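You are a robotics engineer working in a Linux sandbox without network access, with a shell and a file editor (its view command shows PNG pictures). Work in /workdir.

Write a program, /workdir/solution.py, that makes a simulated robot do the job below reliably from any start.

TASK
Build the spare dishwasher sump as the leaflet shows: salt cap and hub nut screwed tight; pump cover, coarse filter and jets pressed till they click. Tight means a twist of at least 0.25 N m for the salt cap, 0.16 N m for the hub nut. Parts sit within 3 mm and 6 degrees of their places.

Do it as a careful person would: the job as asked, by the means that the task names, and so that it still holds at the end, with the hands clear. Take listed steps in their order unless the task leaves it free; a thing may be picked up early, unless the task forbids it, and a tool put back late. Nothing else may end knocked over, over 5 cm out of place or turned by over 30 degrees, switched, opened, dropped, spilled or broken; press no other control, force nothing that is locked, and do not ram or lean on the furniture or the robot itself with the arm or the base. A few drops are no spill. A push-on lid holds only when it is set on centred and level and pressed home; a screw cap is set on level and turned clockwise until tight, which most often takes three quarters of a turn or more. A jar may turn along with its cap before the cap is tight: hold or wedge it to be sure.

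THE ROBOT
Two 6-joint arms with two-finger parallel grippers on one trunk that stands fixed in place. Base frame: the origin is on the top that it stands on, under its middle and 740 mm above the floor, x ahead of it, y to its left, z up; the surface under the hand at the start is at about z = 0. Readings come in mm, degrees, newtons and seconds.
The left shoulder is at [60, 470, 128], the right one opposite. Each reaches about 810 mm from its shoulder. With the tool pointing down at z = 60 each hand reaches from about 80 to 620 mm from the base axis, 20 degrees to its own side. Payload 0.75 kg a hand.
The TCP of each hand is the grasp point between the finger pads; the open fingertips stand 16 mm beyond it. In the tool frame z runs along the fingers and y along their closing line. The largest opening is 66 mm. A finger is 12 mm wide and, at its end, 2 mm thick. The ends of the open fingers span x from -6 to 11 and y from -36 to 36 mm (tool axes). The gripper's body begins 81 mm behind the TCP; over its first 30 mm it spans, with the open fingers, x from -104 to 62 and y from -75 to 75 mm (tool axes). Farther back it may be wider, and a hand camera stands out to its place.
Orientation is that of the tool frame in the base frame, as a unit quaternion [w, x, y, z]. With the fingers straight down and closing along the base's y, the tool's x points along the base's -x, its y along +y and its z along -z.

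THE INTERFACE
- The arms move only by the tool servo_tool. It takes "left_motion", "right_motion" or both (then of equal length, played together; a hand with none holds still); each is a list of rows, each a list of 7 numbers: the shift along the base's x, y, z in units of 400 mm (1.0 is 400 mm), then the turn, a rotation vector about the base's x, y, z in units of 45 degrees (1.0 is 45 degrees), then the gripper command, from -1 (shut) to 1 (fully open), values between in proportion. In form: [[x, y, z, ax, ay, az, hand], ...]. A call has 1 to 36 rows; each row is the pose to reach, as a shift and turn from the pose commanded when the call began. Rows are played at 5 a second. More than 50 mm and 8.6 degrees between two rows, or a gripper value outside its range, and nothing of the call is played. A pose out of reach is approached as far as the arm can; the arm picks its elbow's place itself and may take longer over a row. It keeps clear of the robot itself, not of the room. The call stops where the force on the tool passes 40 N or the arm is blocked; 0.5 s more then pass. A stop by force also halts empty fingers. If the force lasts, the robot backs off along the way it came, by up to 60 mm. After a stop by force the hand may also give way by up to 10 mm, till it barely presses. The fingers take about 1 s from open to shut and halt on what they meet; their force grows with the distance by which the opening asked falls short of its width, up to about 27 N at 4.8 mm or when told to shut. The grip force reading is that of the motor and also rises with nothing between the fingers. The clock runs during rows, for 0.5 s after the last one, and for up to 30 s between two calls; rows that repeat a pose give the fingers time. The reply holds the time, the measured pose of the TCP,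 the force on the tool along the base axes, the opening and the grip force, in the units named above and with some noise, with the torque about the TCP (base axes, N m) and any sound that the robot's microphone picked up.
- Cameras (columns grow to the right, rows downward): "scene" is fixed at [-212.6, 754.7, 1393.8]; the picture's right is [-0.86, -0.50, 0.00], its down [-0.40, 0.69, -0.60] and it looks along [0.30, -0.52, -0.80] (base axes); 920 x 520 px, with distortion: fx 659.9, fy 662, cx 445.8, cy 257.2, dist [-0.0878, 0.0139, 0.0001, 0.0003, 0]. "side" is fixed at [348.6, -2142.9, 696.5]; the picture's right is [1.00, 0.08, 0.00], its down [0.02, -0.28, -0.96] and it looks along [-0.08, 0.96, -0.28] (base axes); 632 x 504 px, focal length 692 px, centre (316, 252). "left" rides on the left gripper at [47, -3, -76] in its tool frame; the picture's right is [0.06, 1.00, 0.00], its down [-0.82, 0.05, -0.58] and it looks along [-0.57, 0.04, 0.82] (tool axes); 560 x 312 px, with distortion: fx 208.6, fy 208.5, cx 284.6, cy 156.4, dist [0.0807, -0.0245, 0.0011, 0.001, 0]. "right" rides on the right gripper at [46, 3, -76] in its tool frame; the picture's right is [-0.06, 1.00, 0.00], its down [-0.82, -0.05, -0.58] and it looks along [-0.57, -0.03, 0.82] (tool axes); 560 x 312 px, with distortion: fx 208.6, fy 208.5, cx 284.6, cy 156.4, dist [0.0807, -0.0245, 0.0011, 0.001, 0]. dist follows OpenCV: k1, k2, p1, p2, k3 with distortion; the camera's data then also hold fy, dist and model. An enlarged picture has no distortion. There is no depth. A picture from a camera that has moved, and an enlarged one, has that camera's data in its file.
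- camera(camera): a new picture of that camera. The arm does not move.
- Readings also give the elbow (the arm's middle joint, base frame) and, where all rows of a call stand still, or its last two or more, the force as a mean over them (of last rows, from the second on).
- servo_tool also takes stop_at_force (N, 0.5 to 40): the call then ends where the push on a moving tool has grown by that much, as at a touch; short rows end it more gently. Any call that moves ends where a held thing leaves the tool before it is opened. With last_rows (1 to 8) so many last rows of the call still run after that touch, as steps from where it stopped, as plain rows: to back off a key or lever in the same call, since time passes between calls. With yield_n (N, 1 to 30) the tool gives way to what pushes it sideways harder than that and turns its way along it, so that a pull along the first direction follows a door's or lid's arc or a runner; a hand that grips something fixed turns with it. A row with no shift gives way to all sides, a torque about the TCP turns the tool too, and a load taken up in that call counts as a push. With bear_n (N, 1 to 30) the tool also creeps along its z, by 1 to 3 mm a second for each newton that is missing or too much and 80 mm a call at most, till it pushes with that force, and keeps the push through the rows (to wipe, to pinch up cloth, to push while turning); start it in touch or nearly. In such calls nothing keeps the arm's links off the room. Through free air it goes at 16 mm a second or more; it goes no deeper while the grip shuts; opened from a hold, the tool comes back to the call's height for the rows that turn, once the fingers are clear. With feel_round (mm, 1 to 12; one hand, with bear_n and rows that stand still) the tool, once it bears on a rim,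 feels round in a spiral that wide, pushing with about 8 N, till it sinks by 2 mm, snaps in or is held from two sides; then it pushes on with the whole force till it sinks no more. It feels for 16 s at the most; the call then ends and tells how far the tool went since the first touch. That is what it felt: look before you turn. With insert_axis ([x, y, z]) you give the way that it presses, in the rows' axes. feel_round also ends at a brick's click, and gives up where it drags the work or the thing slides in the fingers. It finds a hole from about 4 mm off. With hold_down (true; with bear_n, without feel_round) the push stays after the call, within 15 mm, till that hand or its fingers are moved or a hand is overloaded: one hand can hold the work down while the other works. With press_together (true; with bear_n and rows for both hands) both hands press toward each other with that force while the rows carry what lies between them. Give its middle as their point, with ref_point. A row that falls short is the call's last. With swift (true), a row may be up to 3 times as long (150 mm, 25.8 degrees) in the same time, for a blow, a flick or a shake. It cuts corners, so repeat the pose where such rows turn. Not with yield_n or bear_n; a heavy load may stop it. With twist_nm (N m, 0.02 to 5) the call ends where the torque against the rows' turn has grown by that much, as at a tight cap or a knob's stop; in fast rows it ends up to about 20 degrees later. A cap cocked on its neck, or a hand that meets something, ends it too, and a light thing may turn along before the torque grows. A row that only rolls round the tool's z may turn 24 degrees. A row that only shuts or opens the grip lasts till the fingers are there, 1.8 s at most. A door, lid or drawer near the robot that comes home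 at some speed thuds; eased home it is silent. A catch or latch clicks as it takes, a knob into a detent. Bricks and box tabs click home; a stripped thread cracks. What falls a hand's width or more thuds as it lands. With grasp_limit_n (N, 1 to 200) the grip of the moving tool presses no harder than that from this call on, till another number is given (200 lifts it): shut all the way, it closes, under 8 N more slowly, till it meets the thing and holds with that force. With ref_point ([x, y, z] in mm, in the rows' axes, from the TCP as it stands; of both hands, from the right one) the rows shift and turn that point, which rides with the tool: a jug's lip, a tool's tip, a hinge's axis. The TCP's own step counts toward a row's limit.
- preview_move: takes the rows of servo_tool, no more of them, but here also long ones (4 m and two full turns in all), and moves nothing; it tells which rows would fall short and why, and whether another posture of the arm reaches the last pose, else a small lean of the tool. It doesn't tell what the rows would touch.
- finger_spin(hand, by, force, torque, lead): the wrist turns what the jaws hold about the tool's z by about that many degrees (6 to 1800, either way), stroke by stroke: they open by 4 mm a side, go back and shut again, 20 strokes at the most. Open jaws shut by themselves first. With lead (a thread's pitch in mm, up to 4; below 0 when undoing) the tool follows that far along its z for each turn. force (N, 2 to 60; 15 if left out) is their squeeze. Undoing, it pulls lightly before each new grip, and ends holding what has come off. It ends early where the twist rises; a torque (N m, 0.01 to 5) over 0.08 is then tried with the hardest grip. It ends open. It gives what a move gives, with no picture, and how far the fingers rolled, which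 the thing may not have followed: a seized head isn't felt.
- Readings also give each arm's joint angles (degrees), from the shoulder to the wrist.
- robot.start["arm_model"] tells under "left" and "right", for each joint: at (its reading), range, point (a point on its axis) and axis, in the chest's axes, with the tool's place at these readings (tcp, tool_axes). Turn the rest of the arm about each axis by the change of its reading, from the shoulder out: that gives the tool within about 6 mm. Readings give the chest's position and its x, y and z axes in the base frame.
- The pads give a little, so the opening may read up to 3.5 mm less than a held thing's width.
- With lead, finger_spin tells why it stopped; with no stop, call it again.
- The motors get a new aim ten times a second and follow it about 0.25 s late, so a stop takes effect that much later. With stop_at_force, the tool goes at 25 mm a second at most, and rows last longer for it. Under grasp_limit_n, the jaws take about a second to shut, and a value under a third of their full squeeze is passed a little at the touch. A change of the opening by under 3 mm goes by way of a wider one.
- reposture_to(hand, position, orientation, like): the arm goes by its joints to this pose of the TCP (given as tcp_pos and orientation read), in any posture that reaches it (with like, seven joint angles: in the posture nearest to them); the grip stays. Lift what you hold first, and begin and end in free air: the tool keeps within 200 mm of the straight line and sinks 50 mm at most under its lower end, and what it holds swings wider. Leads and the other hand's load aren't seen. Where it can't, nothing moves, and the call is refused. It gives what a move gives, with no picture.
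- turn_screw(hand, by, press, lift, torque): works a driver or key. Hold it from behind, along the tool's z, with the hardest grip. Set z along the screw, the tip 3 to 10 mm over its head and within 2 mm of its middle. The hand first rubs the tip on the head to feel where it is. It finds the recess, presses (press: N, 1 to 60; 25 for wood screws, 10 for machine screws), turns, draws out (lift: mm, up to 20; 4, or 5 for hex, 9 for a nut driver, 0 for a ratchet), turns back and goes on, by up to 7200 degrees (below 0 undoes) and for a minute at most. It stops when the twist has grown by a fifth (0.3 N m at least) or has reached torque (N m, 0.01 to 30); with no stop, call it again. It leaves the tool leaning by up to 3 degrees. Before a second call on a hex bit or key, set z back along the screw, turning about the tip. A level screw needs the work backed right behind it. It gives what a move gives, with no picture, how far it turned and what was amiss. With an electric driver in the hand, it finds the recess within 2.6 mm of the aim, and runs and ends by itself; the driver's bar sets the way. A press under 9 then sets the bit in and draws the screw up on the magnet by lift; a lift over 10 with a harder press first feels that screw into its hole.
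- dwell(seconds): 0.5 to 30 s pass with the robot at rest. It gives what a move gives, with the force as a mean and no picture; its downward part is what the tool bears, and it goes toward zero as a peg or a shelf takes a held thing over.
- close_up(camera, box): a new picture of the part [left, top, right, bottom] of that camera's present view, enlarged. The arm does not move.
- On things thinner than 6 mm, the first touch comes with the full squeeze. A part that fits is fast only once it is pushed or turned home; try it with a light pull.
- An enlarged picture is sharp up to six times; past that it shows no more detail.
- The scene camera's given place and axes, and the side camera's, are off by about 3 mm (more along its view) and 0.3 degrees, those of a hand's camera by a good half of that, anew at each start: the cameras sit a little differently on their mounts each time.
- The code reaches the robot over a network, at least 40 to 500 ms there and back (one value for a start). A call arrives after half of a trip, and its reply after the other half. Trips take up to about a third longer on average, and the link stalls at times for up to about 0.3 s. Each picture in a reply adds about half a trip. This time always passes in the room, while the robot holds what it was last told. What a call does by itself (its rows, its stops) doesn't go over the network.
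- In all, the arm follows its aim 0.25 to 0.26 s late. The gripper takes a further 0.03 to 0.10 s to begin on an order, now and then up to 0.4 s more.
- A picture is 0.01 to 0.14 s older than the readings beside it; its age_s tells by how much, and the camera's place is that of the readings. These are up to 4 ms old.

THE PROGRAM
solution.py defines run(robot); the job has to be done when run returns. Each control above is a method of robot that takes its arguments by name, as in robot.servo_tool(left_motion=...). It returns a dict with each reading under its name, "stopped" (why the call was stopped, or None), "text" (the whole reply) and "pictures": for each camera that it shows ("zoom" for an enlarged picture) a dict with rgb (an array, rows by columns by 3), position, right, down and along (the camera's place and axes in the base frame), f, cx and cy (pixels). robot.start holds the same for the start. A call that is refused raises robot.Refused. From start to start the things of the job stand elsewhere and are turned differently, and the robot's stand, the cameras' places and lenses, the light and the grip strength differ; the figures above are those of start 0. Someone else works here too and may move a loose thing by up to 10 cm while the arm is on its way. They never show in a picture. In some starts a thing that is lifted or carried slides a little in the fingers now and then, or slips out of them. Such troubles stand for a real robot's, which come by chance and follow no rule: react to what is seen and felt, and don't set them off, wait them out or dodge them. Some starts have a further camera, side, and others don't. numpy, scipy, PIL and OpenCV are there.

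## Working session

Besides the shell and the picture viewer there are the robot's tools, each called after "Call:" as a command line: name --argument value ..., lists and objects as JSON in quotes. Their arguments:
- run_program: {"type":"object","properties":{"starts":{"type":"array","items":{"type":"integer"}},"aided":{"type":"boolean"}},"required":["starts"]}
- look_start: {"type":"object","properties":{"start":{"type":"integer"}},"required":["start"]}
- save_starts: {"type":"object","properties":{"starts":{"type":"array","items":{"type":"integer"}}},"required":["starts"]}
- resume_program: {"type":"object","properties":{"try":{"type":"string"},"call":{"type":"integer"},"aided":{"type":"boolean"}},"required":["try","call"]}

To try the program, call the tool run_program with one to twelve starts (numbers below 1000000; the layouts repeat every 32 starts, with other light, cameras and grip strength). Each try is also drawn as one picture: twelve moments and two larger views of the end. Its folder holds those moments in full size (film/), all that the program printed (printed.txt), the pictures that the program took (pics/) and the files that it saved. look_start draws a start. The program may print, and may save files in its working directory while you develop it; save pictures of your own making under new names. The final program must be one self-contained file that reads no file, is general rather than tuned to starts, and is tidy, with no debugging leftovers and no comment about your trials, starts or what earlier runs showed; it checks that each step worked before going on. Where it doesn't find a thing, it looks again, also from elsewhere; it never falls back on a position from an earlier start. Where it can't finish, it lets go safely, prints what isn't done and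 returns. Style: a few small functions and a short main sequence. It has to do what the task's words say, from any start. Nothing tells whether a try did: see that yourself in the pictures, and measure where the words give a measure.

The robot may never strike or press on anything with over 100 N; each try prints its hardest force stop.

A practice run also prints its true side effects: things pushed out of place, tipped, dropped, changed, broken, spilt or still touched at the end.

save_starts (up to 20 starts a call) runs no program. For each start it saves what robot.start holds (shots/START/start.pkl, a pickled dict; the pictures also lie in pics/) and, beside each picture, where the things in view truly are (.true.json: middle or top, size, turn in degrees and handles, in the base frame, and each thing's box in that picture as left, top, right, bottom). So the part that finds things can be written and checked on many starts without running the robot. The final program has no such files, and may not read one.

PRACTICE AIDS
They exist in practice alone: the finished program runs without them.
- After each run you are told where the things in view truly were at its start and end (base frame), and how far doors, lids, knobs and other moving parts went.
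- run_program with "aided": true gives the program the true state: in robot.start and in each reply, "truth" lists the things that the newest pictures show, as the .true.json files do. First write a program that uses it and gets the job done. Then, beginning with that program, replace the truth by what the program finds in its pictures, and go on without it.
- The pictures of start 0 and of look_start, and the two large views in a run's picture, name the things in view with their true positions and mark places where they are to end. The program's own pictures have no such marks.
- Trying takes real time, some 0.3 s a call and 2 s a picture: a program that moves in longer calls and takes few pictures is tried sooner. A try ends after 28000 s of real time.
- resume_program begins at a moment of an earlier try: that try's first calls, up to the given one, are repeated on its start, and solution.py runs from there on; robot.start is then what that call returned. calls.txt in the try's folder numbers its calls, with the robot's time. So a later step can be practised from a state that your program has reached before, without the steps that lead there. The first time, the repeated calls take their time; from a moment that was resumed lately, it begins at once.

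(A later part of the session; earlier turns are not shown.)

```bash
cd /workdir && cat mk.py && wc -l src/*.py && cat src/a_vision.py src/b_models.py
```

```text
"""mk.py [test.py [run_dir call]] -> solution.py"""
import sys,glob,pickle,base64,zlib
core=''.join(open(f).read() for f in sorted(glob.glob('/workdir/src/[a-z]_*.py')))
if len(sys.argv)>1:
    res=None
    if len(sys.argv)>2:
        D=pickle.load(open(glob.glob(f'/workdir/runs/{sys.argv[2]}*/log.pkl')[0],'rb')); n=int(sys.argv[3])
        st=next((l['before'] for l in D['log'] if l['n']==n+1),D['end'])
        res=base64.b64encode(zlib.compress(pickle.dumps((D['start'],st,n)))).decode()
    core+=open('/workdir/dev/rec.py').read()+f'\nRESUME={res!r}\n'+open(sys.argv[1]).read()
compile(core,'solution.py','exec'); open('/workdir/solution.py','w').write(core)
  233 src/a_vision.py
   97 src/b_models.py
  163 src/c_arm.py
  133 src/d_look.py
  134 src/e_move.py
  282 src/f_hand.py
  107 src/y_steps.py
 1149 total
"""Builds the spare dishwasher sump as its leaflet shows. Lengths are in mm, angles in degrees."""
import functools
import itertools

import cv2
import numpy as np
from numpy.linalg import inv, norm
from scipy.spatial import ConvexHull
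from scipy.spatial.transform import Rotation


class Trouble(Exception):
    """A step that could not be done."""


# ---------------------------------------------------------------- poses and shapes

def pose(x=0, y=0, z=0, rx=0, ry=0, rz=0):
    """The 4 x 4 pose of a shift and a rotation vector."""
    matrix = np.eye(4)
    matrix[:3, :3] = cv2.Rodrigues(np.radians([rx, ry, rz]))[0]
    matrix[:3, 3] = x, y, z
    return matrix


def between(a, b):
    """The shift and the rotation vector that take pose a to pose b."""
    return np.r_[b[:3, 3] - a[:3, 3], Rotation.from_matrix(b[:3, :3] @ a[:3, :3].T).as_rotvec(degrees=True)]


def carry(poses, points):
    """The points as moved by one pose, or by each of several."""
    return points @ np.swapaxes(poses[..., :3, :3], -1, -2) + poses[..., None, :3, 3]


def raised(place, height):
    return pose(0, 0, height) @ place


def downward(point, yaw, lean=0):
    """A tool pose with the fingers down; a lean tips them toward the side of the hand's camera."""
    return pose(*point, 0, 0, yaw) @ pose(ry=180 + lean)


def line(start, end, sign=0, count=12):
    """Edge samples as rows of point, direction and sign (1: darker to the left, -1: lighter, 0: either)."""
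    start, end = np.array(start, float), np.array(end, float)
    points = np.linspace(start, end, 2 * count + 1)[1::2]
    return np.c_[points, np.tile((end - start) / norm(end - start), (count, 1)), np.full(count, sign)]


def circle(x, y, z, radius, sign=0):
    count = int(16 + 1.5 * radius)
    way = np.exp(2j * np.pi * np.arange(count) / count)
    return np.c_[x + radius * way.real, y + radius * way.imag, np.full(count, z),
                 -way.imag, way.real, np.zeros(count), np.full(count, sign)]


def border(corners, z, sign=0, count=12):
    return np.vstack([line((*a, z), (*b, z), sign, count) for a, b in zip(corners, corners[1:] + corners[:1])])


def rectangle(x0, x1, y0, y1):
    return [(x1, y0), (x1, y1), (x0, y1), (x0, y0)]


def prism(corners, z0, z1):
    return [(x, y, z) for x, y in corners for z in (z0, z1)]


class Shape:
    """Upright rings (bore, radius, bottom, top, x, y) and convex blocks, less holes (x, y, radius)."""

    def __init__(self, *rings, blocks=(), holes=(), edges=None):
        self.rings = [(*ring, 0, 0)[:6] for ring in rings]
        self.blocks = [np.unique(ConvexHull(block).equations.round(5), axis=0) for block in blocks]
        self.holes, self.edges = holes, edges
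        corners = [p for block in blocks for p in block]
        corners += [(x + s * r, y + s * r, z) for _, r, *zs, x, y in self.rings for s in (-1, 1) for z in zs]
        self.low, self.high = np.min(corners, 0), np.max(corners, 0)
        self.cloud = np.vstack([np.linspace(a, b, 9) for block in blocks for a, b in itertools.combinations(block, 2)]
                               + [circle(x, y, z, r)[::2, :3] for _, r, *zs, x, y in self.rings for z in zs])

    def gap(self, points):
        """About how far the points lie outside the shape (negative: inside)."""
        gaps = [(points @ planes[:, :3].T + planes[:, 3]).max(-1) for planes in self.blocks]
        for bore, radius, bottom, top, x, y in self.rings:
            out, z = np.hypot(points[..., 0] - x, points[..., 1] - y), points[..., 2]
            gaps.append(np.max([(bore or -radius) - out, out - radius, bottom - z, z - top], 0))
        return np.max([np.min(gaps, 0), *(r - np.hypot(points[..., 0] - x, points[..., 1] - y) for x, y, r in self.holes)], 0)

    def hides(self, points, eye, margin):
        """Which of the points lie behind the shape, seen from the eye."""
        way = (eye - points) / norm(eye - points, axis=1)[:, None]
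        ends = (np.array([self.low - 2, self.high + 2])[:, None] - points) / (way + 1e-9)
        enter = np.maximum(ends.min(0).max(1), 0)
        leave = np.minimum(ends.max(0).min(1), norm(eye - points, axis=1) - 35)
        hit = leave > enter
        along = enter[hit, None] + (leave - enter)[hit, None] * np.linspace(0.05, 1, 50) ** 2
        hit[hit] = (self.gap(points[hit, None] + along[..., None] * way[hit, None]) < margin).any(1)
        return hit

    def outline(self, eye):
        """The edge samples that can be seen from the eye."""
        rows = [self.edges(eye)] if self.edges else []
        for bore, radius, bottom, top, x, y in self.rings:
            rows += [circle(x, y, z, r) for r in (bore, radius) if r for z in (bottom, top - (0.6 if r == bore else 0.3))]
            sight = complex(eye[0] - x, eye[1] - y)
            for side in (1, -1) if abs(sight) > radius and top - bottom > 4 else ():
                rim = complex(x, y) + radius * np.exp(1j * (np.angle(sight) + side * np.arccos(radius / abs(sight))))
                rows.append(line((rim.real, rim.imag, bottom), (rim.real, rim.imag, top), 0, int(top - bottom) // 3))
        rows = np.vstack(rows)
        return rows[~self.hides(rows[:, :3] + [0, 0, 0.7], eye, -0.05)]


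# ---------------------------------------------------------------- pictures

class View:
    """One picture with its camera. Pixels are complex numbers: column + 1j * row."""

    def __init__(self, picture):
        self.pose = np.eye(4)
        self.pose[:3] = np.c_[picture["right"], picture["down"], picture["along"], picture["position"]]
        self.focal = picture["f"], picture.get("fy", picture["f"])
        self.centre = complex(picture["cx"] - 0.5, picture["cy"] - 0.5)
        self.lens = picture.get("dist", np.zeros(5))
        self.rgb = cv2.GaussianBlur(picture["rgb"].astype(np.float32), (0, 0), 0.7)

    def project(self, points):
        """The pixels of points that are given in the camera's frame."""
        k1, k2, p1, p2 = self.lens[:4]
        x, y = np.moveaxis(points[..., :2] / np.maximum(points[..., 2:], 1e-3), -1, 0)
        r = np.minimum(x * x + y * y, 3)
        gain = 1 + k1 * r + k2 * r * r + 2 * p1 * y + 2 * p2 * x
        return self.focal[0] * (x * gain + p2 * r) + 1j * self.focal[1] * (y * gain + p1 * r) + self.centre

    def shows(self, pixels):
        height, width = self.rgb.shape[:2]
        return (abs(pixels.real - width / 2) < width / 2 - 4) & (abs(pixels.imag - height / 2) < height / 2 - 4)

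    def read(self, image, pixels):
        rows, columns = (np.clip(np.rint(p), 0, n - 1).astype(int) for p, n in zip((pixels.imag, pixels.real), image.shape))
        return image[rows, columns]

    def trace(self, outline, poses):
        """The pixels of edge samples, and the unit normals there."""
        pixels = self.project(carry(poses, outline[:, :3]))
        step = self.project(carry(poses, outline[:, :3] + 0.1 * outline[:, 3:6])) - pixels
        return pixels, 1j * step / (abs(step) + 1e-12)

    def scorer(self, blur):
        """A function that rates, from -1 to 1, how well the picture's edges run along an outline at given poses."""
        dy, dx = np.gradient(cv2.GaussianBlur(self.rgb, (0, 0), blur), axis=(0, 1))
        slope, stripe, faint = (dx + 1j * dy).mean(2), ((dx + 1j * dy) ** 2).mean(2), 3 / blur
        slope, stripe = slope / (abs(slope) + faint), stripe / (abs(stripe) + faint ** 2)

        def score(outline, poses):
            pixels, normals = self.trace(outline, poses)
            sign = outline[:, 6]
            match = np.where(sign, sign * self.read(slope, pixels) / (normals + 1e-9),
                             self.read(stripe, pixels) * normals.conj() ** 2)
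            return (match.real * self.shows(pixels)).mean(-1)
        return score

    def edges_near(self, pixels, normals, signs, reach):
        """How far along each normal the clearest edge lies, and whether there is one."""
        steps = np.arange(-np.ceil(reach) - 1, np.ceil(reach) + 1.1, 0.5)
        probes = (pixels[:, None] + normals[:, None] * steps).astype(np.complex64)
        colours = cv2.remap(self.rgb, probes.real.copy(), probes.imag.copy(), cv2.INTER_LINEAR, None, cv2.BORDER_REPLICATE)
        change, steps = colours[:, 2:] - colours[:, :-2], steps[1:-1]
        strength = np.where(signs[:, None], signs[:, None] * change.mean(2), norm(change, axis=2) / 3 ** 0.5)
        best = np.clip((strength * np.exp(-(steps / reach) ** 2)).argmax(1), 1, len(steps) - 2)
        before, peak, after = (strength[np.arange(len(best)), best + k] for k in (-1, 0, 1))
        offset = steps[best] + 0.25 * np.clip((before - after) / (before - 2 * peak + after - 1e-9), -2, 2)
        return offset, np.clip(peak / 4 - 0.4, 0, 1) * (peak >= np.maximum(before, after) - 0.3) * self.shows(pixels)


def fit(view, outline_at, place, size):
    """Fits a shape to a picture.

    place(z) is the shape's pose in the camera's frame, where the unknowns z are normal with unit spread;
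    outline_at(z) gives its visible edges. Returns z, the root of its covariance, and how well it fits (up to 1).
    """
    random = np.random.default_rng(0)
    z, outline = np.zeros(size), outline_at(np.zeros(size))
    scale = view.focal[0] / norm(place(z)[:3, 3])
    blur, slack = np.clip(0.7 * scale, 1.5, 5), max(1.5, 0.4 * scale)
    if len(outline) < 12:
        return z, np.eye(size), 0
    score = view.scorer(blur)
    tries = np.vstack([z, random.normal(size=(500, size)) * random.uniform(0.2, 1.4, (500, 1))])
    for width in 0.4, 0.25, 0.15, 0.1, 0.06, 0:
        scores = score(outline, np.array([place(t) for t in tries])) - 0.002 * (tries ** 2).sum(1)
        best = tries[np.argsort(-scores)[:12]]
        tries = np.vstack([best, best.repeat(15, 0) + width * random.normal(size=(180, size))])
    z = best[0]
    for reach in np.array([3.5, 2.5, 1.5, 1, 1]) * slack:
        outline = outline_at(z)
        if len(outline) < 12:
            return z, np.eye(size), 0
        pixels, normals = view.trace(outline, place(z))
        offset, found = view.edges_near(pixels, normals, outline[:, 6], reach)
        moved = view.project(carry(np.array([place(t) for t in z + 1e-3 * np.eye(size)]), outline[:, :3]))
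        slopes = ((moved - pixels) * normals.conj()).real / 1e-3
        step = np.zeros(size)
        for _ in range(5):
            weight = found / (1 + ((offset - step @ slopes) / (0.4 * reach)) ** 2) / (0.5 * slack) ** 2
            spread = inv(np.eye(size) + (slopes * weight) @ slopes.T)
            step = spread @ ((slopes * weight) @ offset - z)
        z = z + step
    return z, np.linalg.cholesky(spread), view.scorer(0.6 * slack)(outline, place(z))


class Camera:
    """A camera of the robot. Its views carry the best known pose."""

    def __init__(self, robot, name):
        self.robot, self.name, self.whole = robot, name, View(robot.start["pictures"][name])

    def eye(self):
        return self.whole.pose

    def shoot(self, points=None):
        """A new picture: the whole one, or the part that holds the given points, enlarged."""
        if points is None:
            return View(self.robot.camera(camera=self.name)["pictures"][self.name])
        pixels = self.whole.project(carry(inv(self.eye()), points))
        size = np.array(self.whole.rgb.shape[1::-1])
        corners = np.clip(np.c_[pixels.real, pixels.imag], 0, size)
        half = size * np.clip((np.ptp(corners, axis=0) / size).max(), 1 / 6, 0.95) / 2
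        middle = np.clip((corners.min(0) + corners.max(0)) / 2, half, size - half)
        box = np.r_[middle - half, middle + half].tolist()
        return View(self.robot.close_up(camera=self.name, box=box)["pictures"]["zoom"])


# ---------------------------------------------------------------- the parts

PUMP, FILTER, NECK = (-46, -75), (-20, 85), (44, -95)      # on the base, from its spindle
PEGS = -120, -85, -50, 50, 85, 120                          # along the spray arm
BLADE = [(11, -135), (17, 0), (11, 135), (-11, 135), (-17, 0), (-11, -135)]

# Colours, relative to the table's: the ranges of hue, saturation and value.
ANY = -99, 999
WHITE, GREY, DARK = (ANY, (0, 0.28), (0.95, 9)), (ANY, (0, 0.35), ANY), (ANY, (0, 0.35), (0, 0.82))
RED, ORANGE, YELLOW = ((-20, 10), (0.25, 1), ANY), ((8, 33), (0.35, 1), ANY), ((32, 60), (0.28, 1), ANY)
GREEN, BLUE = ((115, 175), (0.28, 1), ANY), ((198, 240), (0.35, 1), ANY)


def deck_edges(eye):
    """The base's dark rim, its two wells and its label."""
    outer = border(rectangle(-85, 85, -145, 145), 42, 1, 24)
    foot, top = (border(rectangle(-79, 79, -139, 139), z, -1, 24) for z in (40, 42))
    far = [np.cross(rows[:, 3:6], eye - rows[:, :3])[:, 2] > 0 for rows in (outer, foot)]
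    return np.vstack([outer[far[0]], foot[far[1]], top[~far[1]], circle(*PUMP, 40, 21.5, 1),
                      circle(*FILTER, 40, 26.8, 1), border(rectangle(44, 70, 45, 105), 40, -1, 6)])


class Thing:
    """A part. It lies on the table or rides on a carrier: the base, the spray arm or a hand.

    Its colour shows on the circle face (radius, height). It is gripped where it is hold[0] wide, with the
    fingertips at the height hold[1].
    """

    def __init__(self, name, shape, colour=None, face=(1, 0), hold=None, twist=0, place=None):
        self.name, self.shape, self.colour, self.hold, self.twist = name, shape, colour, hold, twist
        self.face = circle(0, 0, face[1], face[0])[::3, :3]
        self.round = not shape.blocks
        self.carrier, self.local, self.fitted = None, place, hold is None
        self.sureness, self.misses, self.last = 0, [], None

    @property
    def pose(self):
        return self.carrier.pose @ self.local if self.carrier else self.local

    def put(self, place, carrier=None):
        self.carrier, self.local = carrier, inv(carrier.pose) @ place if carrier else place


def kit():
    """The base and its parts, the large ones first."""
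    base = Shape((0, 15, 40, 81.8), (0, 7, 40, 118.8), (0, 5, 40, 131.8), (18, 22.3, 40, 61.8, *NECK), edges=deck_edges,
                 blocks=[prism(rectangle(-85, 85, -145, 145), 0, 40)], holes=[(*PUMP, 21.5), (*FILTER, 26.8)])
    spray = Shape((8, 22, 0, 17), *[(0, 4, 14, 24, 0, y) for y in PEGS], blocks=[prism(BLADE, 0, 14)],
                  edges=lambda eye: np.vstack([border(BLADE, z) for z in (0, 14)]))
    jet = Shape((1.4, 8, 0, 16))
    return [
        Thing("base", base, DARK, (11, 70)),
        Thing("spray arm", spray, GREY, (15, 17), (44, 4)),
        Thing("flat sieve", Shape((27, 52, 0, 1.5), (27, 30, 0, 16)), GREY, (42, 1.5), (60, 5)),
        Thing("salt cap", Shape((0, 28, 0, 18.7), (0, 26.4, 0, 20.3)), GREEN, (16, 20), (56, 6), 0.25),
        Thing("salt seal", Shape((22.8, 28, 0, 8)), RED, (25.5, 7), (56, 2)),
        Thing("pump cover", Shape((0, 20.5, 0, 8), (0, 25, 8, 11.2), (0, 11, 11, 25.6), (0, 9.2, 11, 27.3)), YELLOW, (18, 11), (22, 14)),
        Thing("fine filter", Shape((22.3, 26, 3, 50), (0, 26, 0, 3.6)), WHITE, (24, 49), (52, 36)),
        Thing("coarse filter", Shape((0, 21.5, 0, 46), (16, 26, 46, 49), (16, 20, 49, 64)), DARK, (18, 60), (40, 55)),
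        Thing("pump impeller", Shape((3.5, 18, 0, 2), (3.5, 7.5, 0, 28)), WHITE, (5.5, 28), (15, 19)),
        Thing("hub nut", Shape((0, 16, 0, 18.2), (0, 13.9, 0, 20.3)), DARK, (9, 20), (32, 6), 0.16),
        Thing("thrust ring", Shape((7.6, 16, 0, 9)), YELLOW, (12, 9), (32, 2)),
        Thing("hub washer", Shape((7.5, 14, 0, 8)), WHITE, (11, 8), (28, 2)),
        *[Thing("blue jet", jet, BLUE, (4.5, 15), (16, 5)) for _ in range(4)],
        *[Thing("orange jet", jet, ORANGE, (4.5, 15), (16, 5)) for _ in range(2)]]


def keep_out():
    """The zones that the hands stay out of: the robot's own stands, the leaflet and the neighbouring kit."""
    leaflet = [(x, y, z) for x, z in ((497, 0), (643, 260), (700, 0)) for y in (-305, 115)]
    zones = [Shape((0, 108, 0, 20, 60, y), (0, 80, 0, 300, 60, y)) for y in (-470, 470)]
    zones += [Shape((0, 55, 0, 700)), Shape(blocks=[leaflet]), Shape(blocks=[prism(rectangle(200, 285, 268, 340), 0, 105)]),
              Shape(blocks=[prism(rectangle(260, 460, 310, 700), 0, 150)])]
    return [Thing("zone", shape, place=np.eye(4)) for shape in zones]


HAND = Shape(blocks=[prism(rectangle(-20, 20, -80, 80), -105, -76), prism(rectangle(20, 64, -22, 22), -95, -68),
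                     prism(rectangle(-116, 40, -26, 26), -145, -95)])


@functools.cache
def fingers(gap):
    """The fingers, that far apart, in the tool frame."""
    blade = (16, -2.2, 8, 2), (-24, -9, 20, 16), (-76, -31, 32, 28)
    slide = (-49, -20, 28, 42), (-76, -31, 32, 46)
    return Shape(blocks=[[(x, side * (gap / 2 + y), z) for z, *xs, thick in sections for x in xs for y in (0, thick)]
                         for side in (-1, 1) for sections in (blade, slide)])


def finger_edges(gap):
    """The fingers' outline as the hand's camera sees it."""
    corners = (13.5, 6.1, -6.1), (8, 0.3, 15.9), (8, 0, 15.9), (-2.2, 0, 15.9), (-9, 0, -24.1)
    return np.vstack([line(*[(x, side * (gap / 2 + y), z) for x, y, z in corners[first:first + 2]], side, count)
                      for side in (-1, 1) for first, count in ((0, 10), (2, 8), (3, 16))])
```

```bash
cd /workdir && cat src/c_arm.py src/d_look.py
```

```text
# ---------------------------------------------------------------- the arms

class Linkage:
    """The kinematics of one arm."""

    def __init__(self, start, side):
        model, chest, rest = start["arm_model"][side], pose(*start["chest position"]), np.eye(4)
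        self.used = [i for i, axis in enumerate(model["axis"]) if any(axis)]
        self.zero, self.limits, axes, points = (np.array(model[key])[self.used] for key in ("at", "range", "axis", "point"))
        self.axes, self.points = axes / norm(axes, axis=1)[:, None], carry(chest, points)
        rest[:3] = np.c_[Rotation.from_matrix(np.transpose(model["tool_axes"])).as_matrix(), model["tcp"]]
        self.rest = chest @ rest

    def frames(self, joints):
        frames = [np.eye(4)]
        for turn, point in zip(self.axes * (joints - self.zero)[:, None], self.points):
            step = pose(0, 0, 0, *turn)
            step[:3, 3] = point - step[:3, :3] @ point
            frames.append(frames[-1] @ step)
        return frames[1:]

    def tool(self, joints):
        return self.frames(joints)[-1] @ self.rest

    def jacobian(self, joints):
        frames = np.array(self.frames(joints))
        axes = np.einsum("nij,nj->ni", frames[:, :3, :3], self.axes)
        levers = (frames[-1] @ self.rest)[:3, 3] - carry(frames, self.points[:, None])[:, 0]
        return np.c_[np.radians(np.cross(axes, levers)), axes].T

    def solve(self, target, joints):
        """The joint angles near the given ones that put the tool at the target, or None."""
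        for _ in range(30):
            miss = between(self.tool(joints), target)
            if norm(miss) < 0.002:
                return joints
            step = np.linalg.solve(self.jacobian(joints), miss)
            joints = joints + step / max(1, abs(step[:5]).max() / 20)
        return None


class Arm(Camera):
    """One arm with its gripper and its camera. Poses are true ones: the readings, corrected by what was seen."""

    # The errors of the readings: of the arm's stand, of its joints, and of the camera's mount.
    DOUBT = np.array([12, 12, 3, 0.2, 0.2, 0.8, 1.2, 0.4, 0.4, 3.5, 3.5, 3.5, 2, 2, 2.5, 0.2, 0.2, 0.2])
    DRIFT = np.array([0.1, 0.1, 0.1, 0, 0, 0, 0.02, 0.02, 0.02, 0.06, 0.06, 0.06, 0, 0, 0, 0, 0, 0])

    def __init__(self, robot, side, rest):
        super().__init__(robot, side)
        self.linkage, self.rest = Linkage(robot.start, side), downward(rest, 0)
        self.shoulder = self.linkage.points[1]
        self.joints = np.array(robot.start[side + "_joint angles"])[self.linkage.used]
        self.error, self.doubt, self.opening = np.zeros(18), np.diag(self.DOUBT), 66
        self.heard, self.drags, self.lag, self.failures = "", [4], np.zeros(3), []
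        self.note(robot.start)
        self.mount = inv(self.linkage.tool(self.joints)) @ self.whole.pose

    def note(self, reply):
        reading = pose(*reply[self.name + "_tcp_pos"])
        reading[:3, :3] = Rotation.from_quat(np.roll(reply[self.name + "_orientation"], -1)).as_matrix()
        joints = self.linkage.solve(reading, np.array(reply[self.name + "_joint angles"])[self.linkage.used])
        self.joints = self.joints if joints is None else joints
        self.gap, self.force = reply[self.name + "_finger_gap"], reply[self.name + "_force"]
        self.twist = -reading[:3, 2] @ reply[self.name + "_torque"]
        self.reply, self.heard = reply, self.heard + str(reply.get("heard") or "")

    def tool(self, joints, error=None):
        error = self.error if error is None else error
        return pose(*error[:6]) @ self.linkage.tool(joints + error[6:12])

    @property
    def pose(self):
        return self.tool(self.joints)

    @property
    def shape(self):
        return fingers(round(self.gap))

    @property
    def push(self):
        """How hard the tool bears down, beyond what friction reads as while it sinks freely."""
        return self.force[2] - np.percentile(self.drags[-8:], 65)

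    def eye(self, error=None):
        error = self.error if error is None else error
        return self.tool(self.joints, error) @ pose(*error[12:]) @ self.mount

    def shoot(self, points=None):
        view = super().shoot(points)
        self.joints = self.linkage.solve(view.pose @ inv(self.mount), self.joints)
        view.pose = self.eye()
        return view

    def learn(self, view, outline_at, place, more=0):
        """Corrects the readings by a shape in the newest view, whose pose has so many more unknowns; returns those.

        place(errors, unknowns) is the shape's pose in the camera's frame, and outline_at(...) its visible edges.
        """
        doubt = np.linalg.cholesky(self.doubt @ self.doubt.T + np.diag(self.DRIFT ** 2))
        z, rest, quality = fit(view, lambda z: outline_at(self.error + doubt @ z[:18], z[18:]),
                               lambda z: place(self.error + doubt @ z[:18], z[18:]), 18 + more)
        if quality < 0.4:
            return None
        self.error, self.doubt = self.error + doubt @ z[:18], doubt @ rest[:18, :18]
        view.pose = self.eye()
        return z[18:]

    def joints_for(self, target, near=None, margin=-180):
        """The joint readings for a true tool pose, that margin inside their ranges, or None where it is out of reach."""
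        offsets, (low, high) = self.error[6:12], self.linkage.limits.T
        joints = self.linkage.solve(inv(pose(*self.error[:6])) @ target, (self.joints if near is None else near) + offsets)
        if joints is None:
            return None
        joints = (joints - offsets + 180) % 360 - 180
        return joints if ((joints > low + margin) & (joints < high - margin)).all() else None

    def play(self, path, **options):
        """Plays rows of joint readings, as shifts and turns from where the tool stands.

        The robot turns the pose it was last told, which the tool trails by a small turn, the lag. So the turns' axes
        are tilted by the lag. It is followed from call to call, and drawn toward the usual sag of the wrist.
        """
        start, lag = self.linkage.tool(self.joints), pose(0, 0, 0, *self.lag)
        moves = [between(start, self.linkage.tool(q)) for q in path]
        rows = [[*move[:3] / 400, *carry(lag, move[None, 3:])[0] / 45, self.opening / 33 - 1] for move in moves]
        self.note(self.robot.servo_tool(**{self.name + "_motion": np.array(rows).tolist()}, **options))
        sag = -0.7 * self.linkage.jacobian(self.joints)[3:, 4]
        followed = between(self.linkage.tool(self.joints), lag @ self.linkage.tool(path[-1]))[3:]
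        self.lag = sag if self.reply["stopped"] or "out of reach" in self.reply["text"] else 0.98 * followed + 0.02 * sag

    def way(self, start, end, step):
        """The poses along a straight line; the tool turns the way its joints allow."""
        ends = [self.joints_for(p) for p in (start, end)]
        if ends[1] is None:
            raise Trouble(f"the {self.name} hand cannot reach {end[:3, 3].round()}")
        ends[0] = self.joints if ends[0] is None else ends[0]
        swept = [self.tool(q) for q in np.linspace(*ends, 9)]
        turn = 8 * max(norm(between(a, b)[3:]) for a, b in zip(swept, swept[1:]))
        count = int(max(norm(between(start, end)[:3]) / step, turn / 6.5)) + 1
        points = np.linspace(start[:, 3], end[:, 3], count + 1)
        return [np.c_[self.tool(q)[:, :3], point] for q, point in zip(np.linspace(*ends, count + 1), points)][1:]

    def go(self, target, step=35):
        """Moves the tool in a straight line."""
        start, path = self.pose, [self.joints]
        way = self.way(start, target, step)
        for waypoint in way[:26]:
            joints = self.joints_for(waypoint, path[-1])
            path.append(path[-1] if joints is None else joints)
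        self.play(path[1:] + path[-1:])
        if self.reply["stopped"] or norm(between(self.pose, self.tool(path[-1]))[:3]) > 35:
            raise Trouble(f"the {self.name} hand was stopped on its way to {target[:3, 3].round()}")
        if (start - self.pose)[2, 3] > 2:
            self.drags.append(self.force[2])
        if len(way) > 26:
            self.go(target, step)

    def grip(self, opening, **options):
        self.opening = float(np.clip(opening, 0, 66))
        self.play([self.joints] * 2, **options)


# ---------------------------------------------------------------- finding and measuring things

class Bench:
    """The robot and all that it knows of the things in front of it."""

    def __init__(self, robot):
        self.robot, self.scene = robot, Camera(robot, "scene")
        self.arms = [Arm(robot, "right", (290, -425, 270)), Arm(robot, "left", (305, 615, 255))]
        self.things = kit() + keep_out()
        self.base, self.spray = self.things[:2]

    def named(self, name):
        return [thing for thing in self.things if thing.name == name]

    def others(self, *without):
        return [other for other in self.things + self.arms if other not in without and other.pose is not None]

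    def visible(self, thing, place, view, eye):
        """The edges of the thing, at that place, that nothing hides in a view from the eye."""
        rows = thing.shape.outline((inv(place) @ eye)[:3, 3])
        rows = rows[view.shows(view.project(carry(inv(eye) @ place, rows[:, :3])))]
        for other in self.others(thing, *self.named("zone")):
            frame = inv(other.pose) @ (view.pose @ inv(eye) if other in self.arms else np.eye(4))
            margin = -0.7 if other is thing.carrier else 1.5
            rows = rows[~other.shape.hides(carry(frame @ place, rows[:, :3]), (frame @ eye)[:3, 3], margin)]
        return rows

    def measure(self, thing, view, guess, spread, frame=None):
        """The thing's pose near the guess, and how well it fits.

        The spread is that of shifts and turns in the given frame, or in the thing's own.
        """
        frame = guess if frame is None else frame
        spread, rest = np.diag(spread)[:, np.array(spread) > 0], inv(frame) @ guess
        seen = inv(view.pose) @ frame
        z, _, quality = fit(view, lambda z: self.visible(thing, frame @ pose(*spread @ z) @ rest, view, view.pose),
                            lambda z: seen @ pose(*spread @ z) @ rest, spread.shape[1])
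        return frame @ pose(*spread @ z) @ rest, quality

    def calibrate(self, arm, view, slide=0.0):
        """Corrects the arm's readings by the base in its newest view, and the base's pose if it may have slid that far."""
        def base_at(z):
            return self.base.pose @ pose(*z[:2] * slide, rz=z[2] * slide / 3)

        z = arm.learn(view, lambda error, z: self.visible(self.base, base_at(z), view, arm.eye(error)),
                      lambda error, z: inv(arm.eye(error)) @ base_at(z), 3)
        if z is not None:
            self.base.put(base_at(z))
        return z is not None

    def search(self, thing, view):
        """The places where the view shows things like this one, with their fit. A lost part may also stand on the base."""
        spots = np.mgrid[30:660:3, -520:400:3, 0:1].reshape(3, -1).T.astype(float)
        if self.base.pose is not None and thing is not self.base:
            spots[(abs(carry(inv(self.base.pose), spots)) < self.base.shape.high).all(1), 2] = 40
            spots = spots[spots[:, 2] == 0] if thing.last is None else spots
        places = np.tile(np.eye(4), (len(spots), 1, 1))
        places[:, :3, 3] = spots
        camera = inv(view.pose)
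        middles = view.project(carry(camera, spots))
        places, middles = places[view.shows(middles)], middles[view.shows(middles)]
        if not len(places):
            return []
        table = np.median(view.read(view.rgb, middles), 0)
        places = places[coloured(thing, view, camera @ places, table) > 0.5]
        if not len(places):
            return []
        eye = view.pose[:3, 3] - places[:, :3, 3].mean(0)
        outline, score = thing.shape.outline(eye if thing.round else np.array([0, 0, 1e4])), view.scorer(1.3 * view.focal[0] / norm(eye) + 0.3)
        core = outline if thing.round else outline[norm(outline[:, :2], axis=1) < 23]
        places = best_places(score, core, camera, places, 300)
        if not thing.round:
            turns = np.array([pose(rz=yaw) for yaw in range(0, 360, 3)])
            places = best_places(score, outline[::len(outline) // 150 + 1], camera, (places[:, None] @ turns).reshape(-1, 4, 4), 300)
        solids = [other for other in self.others(thing, *self.arms) if other.fitted and not (other.carrier and thing is self.base)]
        for other in solids:
            places = places[other.shape.gap(carry(inv(other.pose), places[:, :3, 3] + [0, 0, 5])) > 0]
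        found = []
        for _ in range(3 + len(self.named(thing.name))):
            if len(places):
                place, quality = self.measure(thing, view, places[0], (2.5, 2.5, 0, 0, 0, 0 if thing.round else 2))
                free = all(clearance(thing.shape, place, other) > -4 for other in solids)
                if free and quality > 0.35 and coloured(thing, view, camera @ place, table) > 0.5:
                    found.append((quality - place[2, 3] / 400, place))
                places = places[norm(places[:, :3, 3] - place[:3, 3], axis=1) > 6 + thing.shape.high[0]]
        return sorted(found, key=lambda sighting: -sighting[0])

    def overviews(self):
        """Enlarged pictures of the table from the scene camera."""
        return [self.scene.shoot(np.array(prism(rectangle(60, 580, y - 150, y + 150), 0, 40))) for y in (-80, -320, 140)]

    def survey(self, views):
        """Notes where the missing parts seem to lie: the clearest sightings first, and one part at each place."""
        kinds = {thing.name: thing for thing in self.things if thing.pose is None}.values()
        sightings = [(quality - 0.15 * sum(norm((place - miss)[:3, 3]) < 8 for miss in thing.misses), place, thing.name)
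                     for thing in kinds for view in views for quality, place in self.search(thing, view)]
        for quality, place, name in sorted(sightings, key=lambda sighting: -sighting[0]):
            for thing in [thing for thing in self.named(name) if thing.pose is None][:1]:
                rivals = [other for other in self.others(*self.arms) if not other.fitted and overlap(thing, place, other)]
                if quality > max([0.42] + [9 if other.name == name else other.sureness + 0.05 for other in rivals]):
                    for other in rivals:
                        other.put(None)
                    thing.put(place)
                    thing.sureness = quality


def clearance(shape, place, other):
    """About how far a shape at that place lies from another thing."""
    relative = inv(other.pose) @ place
    rough = other.shape.gap(carry(relative, (shape.low + shape.high)[None] / 2))[0] - norm(shape.high - shape.low) / 2
    if rough > 28:
        return rough
    return min(other.shape.gap(carry(relative, shape.cloud)).min(), shape.gap(carry(inv(relative), other.shape.cloud)).min())


def overlap(thing, place, other):
    return (norm((place - other.pose)[:2, 3]) < max(thing.shape.high[0], other.shape.high[0])
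            or clearance(thing.shape, place, other) < -2)


def coloured(thing, view, poses, table):
    """The share of the thing's face, at these poses in the camera's frame, that has its colour."""
    hsv = cv2.cvtColor(view.rgb / np.float32(table + 1), cv2.COLOR_RGB2HSV)
    hsv[..., 0] = (hsv[..., 0] + 60) % 360 - 60
    low, high = np.transpose(thing.colour)
    return view.read(((hsv >= low) & (hsv <= high)).all(2), view.project(carry(poses, thing.face))).mean(-1)


def best_places(score, outline, camera, places, count):
    scores = [score(outline, camera @ chunk) for chunk in np.array_split(places, len(places) // 1000 + 1)]
    return places[np.argsort(-np.concatenate(scores))[:count]]
```

```bash
cd /workdir && cat src/e_move.py src/y_steps.py; cat tests/full.py; cat dev/rec.py
```

```text
# ---------------------------------------------------------------- getting about

def surroundings(bench, arm, tool, gap, without=()):
    """How far the hand at that pose, its fingers and what they hold lie from each thing near by."""
    load = [thing for thing in bench.things if thing.carrier is arm]
    movers = [(HAND, tool), (fingers(round(gap)), tool)] + [(thing.shape, tool @ thing.local) for thing in load]
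    return np.array([99] + [clearance(shape, place, other) for shape, place in movers
                            for other in bench.others(*bench.arms, *load, *without)])


def awkwardness(bench, arm, tool, rise, gap, without=()):
    """A cost for coming down to a pose from that far above: crowding, a stretched arm and failures there cost more."""
    joints = [arm.joints_for(raised(tool, height), margin=8) for height in (0, rise)]
    if any(q is None or q[2] < 18 for q in joints):
        return np.inf
    room = np.min([surroundings(bench, arm, raised(tool, height), gap, without) for height in (0, rise / 3, rise)], 0)
    strain = max(0, 45 - joints[1][2]) ** 2 / 20 + max(0, joints[0][2] - 140) ** 2 / 20 + abs(joints[0][5]) / 100
    failed = [between(tool, failure) for failure in arm.failures]
    return (np.maximum(0, 14 - room) ** 3).sum() / 100 + strain + sum(12 + 30 * (norm(f[3:]) < 20) for f in failed if norm(f[:3]) < 30)


def handy(arm, tool):
    """Whether the arm reaches the pose without being stretched out."""
    joints = arm.joints_for(tool, margin=-3)
    return joints is not None and joints[2] > 30


def above(arm, place, height, detour=0):
    """The place at another height, drawn toward the table's middle by the detour and toward the shoulder as needed."""
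    place = pose(detour * (300 - place[0, 3]), 0, height - place[2, 3]) @ place
    inward = (arm.shoulder - place[:3, 3]) * [1, 1, 0]
    choices = (pose(*share * inward) @ place for share in np.arange(0, 0.3, 0.02))
    return next((choice for choice in choices if handy(arm, choice)), place)


def lift(arm, rise, step=35):
    arm.go(above(arm, arm.pose, arm.pose[2, 3] + rise), step)


def travel(bench, arm, target):
    """Takes the hand up, across and down to the target, as low as keeps it clear of everything."""
    def room(tool):
        return surroundings(bench, arm, tool, arm.gap).min()

    least = min(5, room(arm.pose) - 3, room(target) - 3)
    heights = np.arange(max(min(arm.pose[2, 3], 290), target[2, 3]), 340, 15) if arm.joints_for(target, margin=2) is not None else []
    for wanted, detour, height in itertools.product((26, 13, least), (0, 0.7), heights):
        stops = [arm.pose, above(arm, arm.pose, height), above(arm, arm.pose, height, detour),
                 above(arm, target, height, detour), above(arm, target, height), target]
        legs = zip(stops, stops[1:], (least, least, wanted, least, least))
        if all(handy(arm, p) for p in stops[1:-1]) and all(room(p) > gap for a, b, gap in legs for p in arm.way(a, b, 15)):
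            for before, stop in zip(stops, stops[1:]):
                if norm(between(before, stop)) > 3:
                    arm.go(stop)
            return
    raise Trouble(f"the {arm.name} hand has no free way to {target[:3, 3].round()}")


def park(bench, *arms):
    """Takes the hands out of the way, and out of the scene camera's view of the parts."""
    for arm in arms:
        if norm(between(arm.pose, arm.rest)) > 25:
            travel(bench, arm, arm.rest)


def lower(arm, target, lead, force=4.5):
    """Lets the tool down to the target in small steps, until it is there, bears that force or hears a snap.

    It is kept lined up until it is lead mm above the target, and then left to follow what guides it.
    """
    arm.heard = ""
    for call in range(70):
        height = (arm.pose - target)[2, 3]
        if height < 0.8 or "snap" in arm.heard or call and "robot's body" in arm.reply["text"]:
            break
        if height > lead:
            arm.go(raised(target, max(0, height - np.clip((height - lead - 3) / 3, 2.5, 12))))
        else:
            arm.go(raised(arm.pose, -min(height, 7 if 31 < height < lead - 8 else 3)))
        if arm.push > force and height - (arm.pose - target)[2, 3] < 1.5:
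            break


def tune(bench, arm):
    """Finds the errors of the arm's readings: from its fingers, and from the base as seen in several postures."""
    middle = bench.base.pose[:3, 3]
    inward = (arm.shoulder - middle) * [1, 1, 0]
    reach = norm(inward)
    facing = np.degrees(np.arctan2(-inward[1], -inward[0]))
    seen = 0
    for out, height, yaw, lean in (440, 230, 0, 0), (470, 200, 70, 0), (470, 200, -70, 0), (380, 170, 0, -15):
        spot = middle + inward * max(1 - out / reach, out < 400 and 0.3) + [0, 0, height]
        travel(bench, arm, downward(spot, facing + yaw, lean))
        view = arm.shoot()
        arm.learn(view, lambda *_: finger_edges(arm.gap), lambda error, _: inv(pose(*error[12:]) @ arm.mount))
        seen += bench.calibrate(arm, view)
    if seen < 3:
        raise Trouble(f"the {arm.name} hand's camera does not see the base")


def find_base(bench):
    """Finds the base from the scene camera. Once parts are on it, it is taken to lie the same way round as before."""
    base, before = bench.base, bench.base.pose
    for _ in range(3):
        park(bench, *bench.arms)
        views = bench.overviews()
        for _, place in sorted((found for view in views for found in bench.search(base, view)), key=lambda found: -found[0]):
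            if before is None or norm(between(before, place)[3:]) < 90:
                base.put(place)
                return views
    raise Trouble("the base was not found")


def find(bench, part):
    """Looks for a part from the scene camera, then all over the table from the hands."""
    near = np.array([300, -100, 0]) if part.last is None else part.last
    park(bench, *bench.arms)
    if part.last is not None:
        bench.survey([bench.scene.shoot(near + np.array(prism(rectangle(-120, 120, -120, 120), 0, 20)))])
    spots = np.array(list(itertools.product((150, 300, 450), range(-380, 300, 150), [0])))
    for spot in sorted(spots, key=lambda spot: norm(spot - near)):
        if part.pose is not None:
            return
        arm, idle = bench.arms[::1 if spot[1] < 0 else -1]
        out = (spot - arm.shoulder) * [1, 1, 0]
        tool = downward(arm.shoulder * [1, 1, 0] + out * np.clip(norm(out), 230, 390) / norm(out) + [0, 0, 250],
                        np.degrees(np.arctan2(out[1], out[0])), np.degrees(np.arctan2(np.clip(norm(out), 230, 390) - norm(out), 330)))
        park(bench, idle)
        travel(bench, arm, tool)
        bench.survey([arm.shoot(spot + np.array(prism(rectangle(-100, 100, -100, 100), 0, 20)))])
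    if part.pose is None:
        raise Trouble(f"the {part.name} was not found")


# ---------------------------------------------------------------- the job

class Step:
    """A part's seat on its carrier. On its way down the part first meets its guide lead mm above it."""

    def __init__(self, part, carrier, place, lead, clicks=False):
        self.part, self.carrier, self.place, self.lead, self.clicks = part, carrier, pose(*place), lead, clicks
        self.rise = lead + 22 if any(place[:2]) else 154 - place[2]

    @property
    def seat(self):
        return self.carrier.pose @ self.place


def leaflet(bench):
    """The steps in their order."""
    steps = [Step(bench.named(name)[0], bench.base, *rest) for name, *rest in (
        ("pump impeller", (*PUMP, 10), 18), ("pump cover", (*PUMP, 32), 8, True), ("fine filter", (*FILTER, 10), 30),
        ("flat sieve", (*FILTER, 40), 20), ("coarse filter", (*FILTER, 14), 46, True), ("salt seal", (*NECK, 40), 22),
        ("salt cap", (*NECK, 48), 14), ("thrust ring", (0, 0, 82), 37), ("spray arm", (0, 0, 91), 28),
        ("hub washer", (0, 0, 108), 11), ("hub nut", (0, 0, 118), 14))]
    orange, blue = bench.named("orange jet"), bench.named("blue jet")
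    return steps + [Step(jet, bench.spray, (0, y, 16), 8, True) for jet, y in zip([orange[0], *blue, orange[1]], PEGS)]


def prepare(bench):
    """Finds the base and the parts, and the errors of both arms."""
    bench.survey(find_base(bench))
    for arm in reversed(bench.arms):
        tune(bench, arm)
        park(bench, arm)
    for zone in bench.named("zone"):
        zone.put(pose(*np.mean([arm.error[:2] for arm in bench.arms], 0)))
    for part in bench.things:
        if part.pose is None:
            say('MISSING', part.name)
            find(bench, part)


def install(bench, step):
    """Fits one part and checks it."""
    part = step.part
    if part.twist and part.carrier is bench.base:
        arm = bench.arms[0]
        pick(bench, arm, part, 0)
    else:
        arm = fetch(bench, step)
        insert(bench, arm, step)
    try:
        if part.twist:
            screw(bench, arm, step)
    finally:
        part.put(step.seat @ pose(rz=0 if part.round else 180 * round(between(step.seat, part.pose)[5] / 180)), step.carrier)
        let_go(arm, part)
    confirm(bench, arm, step)
    part.fitted = True


def recover(bench, step, afresh):
    """After a mishap, takes the hands up. A part that is still held is kept, or stood on the table to be gripped afresh.

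    One that slipped out right over its seat is first looked for there.
    """
    part = step.part
    for arm in bench.arms:
        if part.carrier is arm and not holds(arm, part):
            over_seat = norm((part.pose - step.seat)[:2, 3]) < 8
            lose(part)
            if over_seat:
                part.put(raised(step.seat, 3), step.carrier)
        if part.carrier is not arm and arm.opening == 0:
            arm.grip(max(arm.gap, part.hold[0]) + 12)
        if arm.pose[2, 3] < 200:
            lift(arm, 45, 10)
        if part.carrier is arm and afresh:
            set_down(bench, arm, part)


def persist(bench, step):
    """Does a step, with new attempts after mishaps."""
    for attempt in range(10):
        try:
            if attempt:
                recover(bench, step, afresh=attempt % 2 == 0)
            return install(bench, step)
        except (Trouble, bench.robot.Refused) as trouble:
            print(f"Trying again: {trouble}.")
            say('TROUBLE', trouble)
    recover(bench, step, afresh=True)
    raise Trouble(f"the {step.part.name} could not be fitted")


def build(bench):
    steps = leaflet(bench)
    try:
        if not bench.arms[0].error.any():
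            prepare(bench)
        for step in steps:
            if not step.part.fitted:
                persist(bench, step)
        straighten(bench)
    except (Trouble, bench.robot.Refused) as trouble:
        print(f"Stopped: {trouble}. Not fitted: {', '.join(step.part.name for step in steps if not step.part.fitted) or 'nothing'}.")
        say('GAVE UP', trouble)
    park(bench, *bench.arms)
def test(b): build(b)


# ======== development harness (not part of the final program) ========
import pickle, base64, traceback, time, os, zlib
np.set_printoptions(suppress=True, linewidth=200, precision=2)
LOG=[]; DEV={'n':0,'bench':None,'k':0,'fits':[]}
def state_of(b):
    idx=lambda c: None if c is None else (b.things+b.arms).index(c)
    return dict(arms=[{k:getattr(a,k) for k in('error','doubt','opening','joints','gap','force','heard','twist')}|{'drags':a.drags[-8:]} for a in b.arms],
                things=[(t.local,idx(t.carrier),t.fitted) for t in b.things])
def restore(b,st):
    for a,d in zip(b.arms,st['arms']): a.__dict__.update(d)
    for t,(l,c,f) in zip(b.things,st['things']): t.local,t.carrier,t.fitted=l,None if c is None else (b.things+b.arms)[c],f
class Rec:
    def __init__(s,robot): s.r=robot; s.start=robot.start; s.Refused=robot.Refused
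    def __getattr__(s,name):
        def call(**kw):
            st=state_of(DEV['bench']) if DEV['bench'] else None
            rep=getattr(s.r,name)(**kw); DEV['n']+=1
            LOG.append(dict(t=time.time(),n=DEV['n'],name=name,kw=kw,before=st,stack=[f.name for f in traceback.extract_stack()[-8:-1]],r={k:v for k,v in rep.items() if k!='pictures'}))
            if rep.get('stopped'): say('STOPPED',rep['stopped'])
            return rep
        return call
TXT=[]
def say(*a): TXT.append('[%d] '%DEV['n']+' '.join(str(x) for x in a))
_fit=fit
def fit(view,outline_at,place,size):
    z,r,q=_fit(view,outline_at,place,size); who=traceback.extract_stack()[-3].name
    if who!='search':
        o=outline_at(z); DEV['k']+=1
        DEV['fits'].append(dict(n=DEV['n'],who=who,q=q,z=z,T=place(z),T0=place(0*z),count=len(o),cam=view.pose))
        if DEV.get('draw',True):
            im=cv2.resize(np.clip(view.rgb[...,::-1],0,255).astype(np.uint8),None,fx=1.5,fy=1.5,interpolation=cv2.INTER_CUBIC)
            if len(o):
                for p in (view.trace(o,place(z))[0]+.5+.5j)*1.5:
                    if abs(p)<1e4: cv2.circle(im,(int(p.real*16),int(p.imag*16)),14,(255,0,255),-1,cv2.LINE_AA,4)
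            cv2.putText(im,'%d %s q%.2f n%d'%(DEV['n'],who,q,len(o)),(5,20),0,.7,(0,255,255),2)
            cv2.imwrite('fit_%04d_%03d.jpg'%(DEV['n'],DEV['k']),im)
    return z,r,q
def run(robot):
    rec=Rec(robot); t0=time.process_time()
    if RESUME:
        start,st,DEV['n']=pickle.loads(zlib.decompress(base64.b64decode(RESUME)))
        for p in start['pictures'].values(): p['rgb']=np.zeros(p['rgb'],np.uint8)
        rec.start=start
    b=DEV['bench']=Bench(rec)
    if RESUME: restore(b,st)
    try: test(b)
    except Exception: e=traceback.format_exc(); say(e); print(e[-200:])
    st0={k:v for k,v in rec.start.items() if k!='pictures'}; st0['pictures']={k:{**p,'rgb':p['rgb'].shape} for k,p in rec.start['pictures'].items()}
    pickle.dump(dict(start=st0,log=LOG,fits=DEV['fits'],end=state_of(b),n=DEV['n']),open('log.pkl','wb')); open('say.txt','w').write('\n'.join(TXT)+'\n')
    print('calls',DEV['n'],'cpu %.0f'%(time.process_time()-t0))
```

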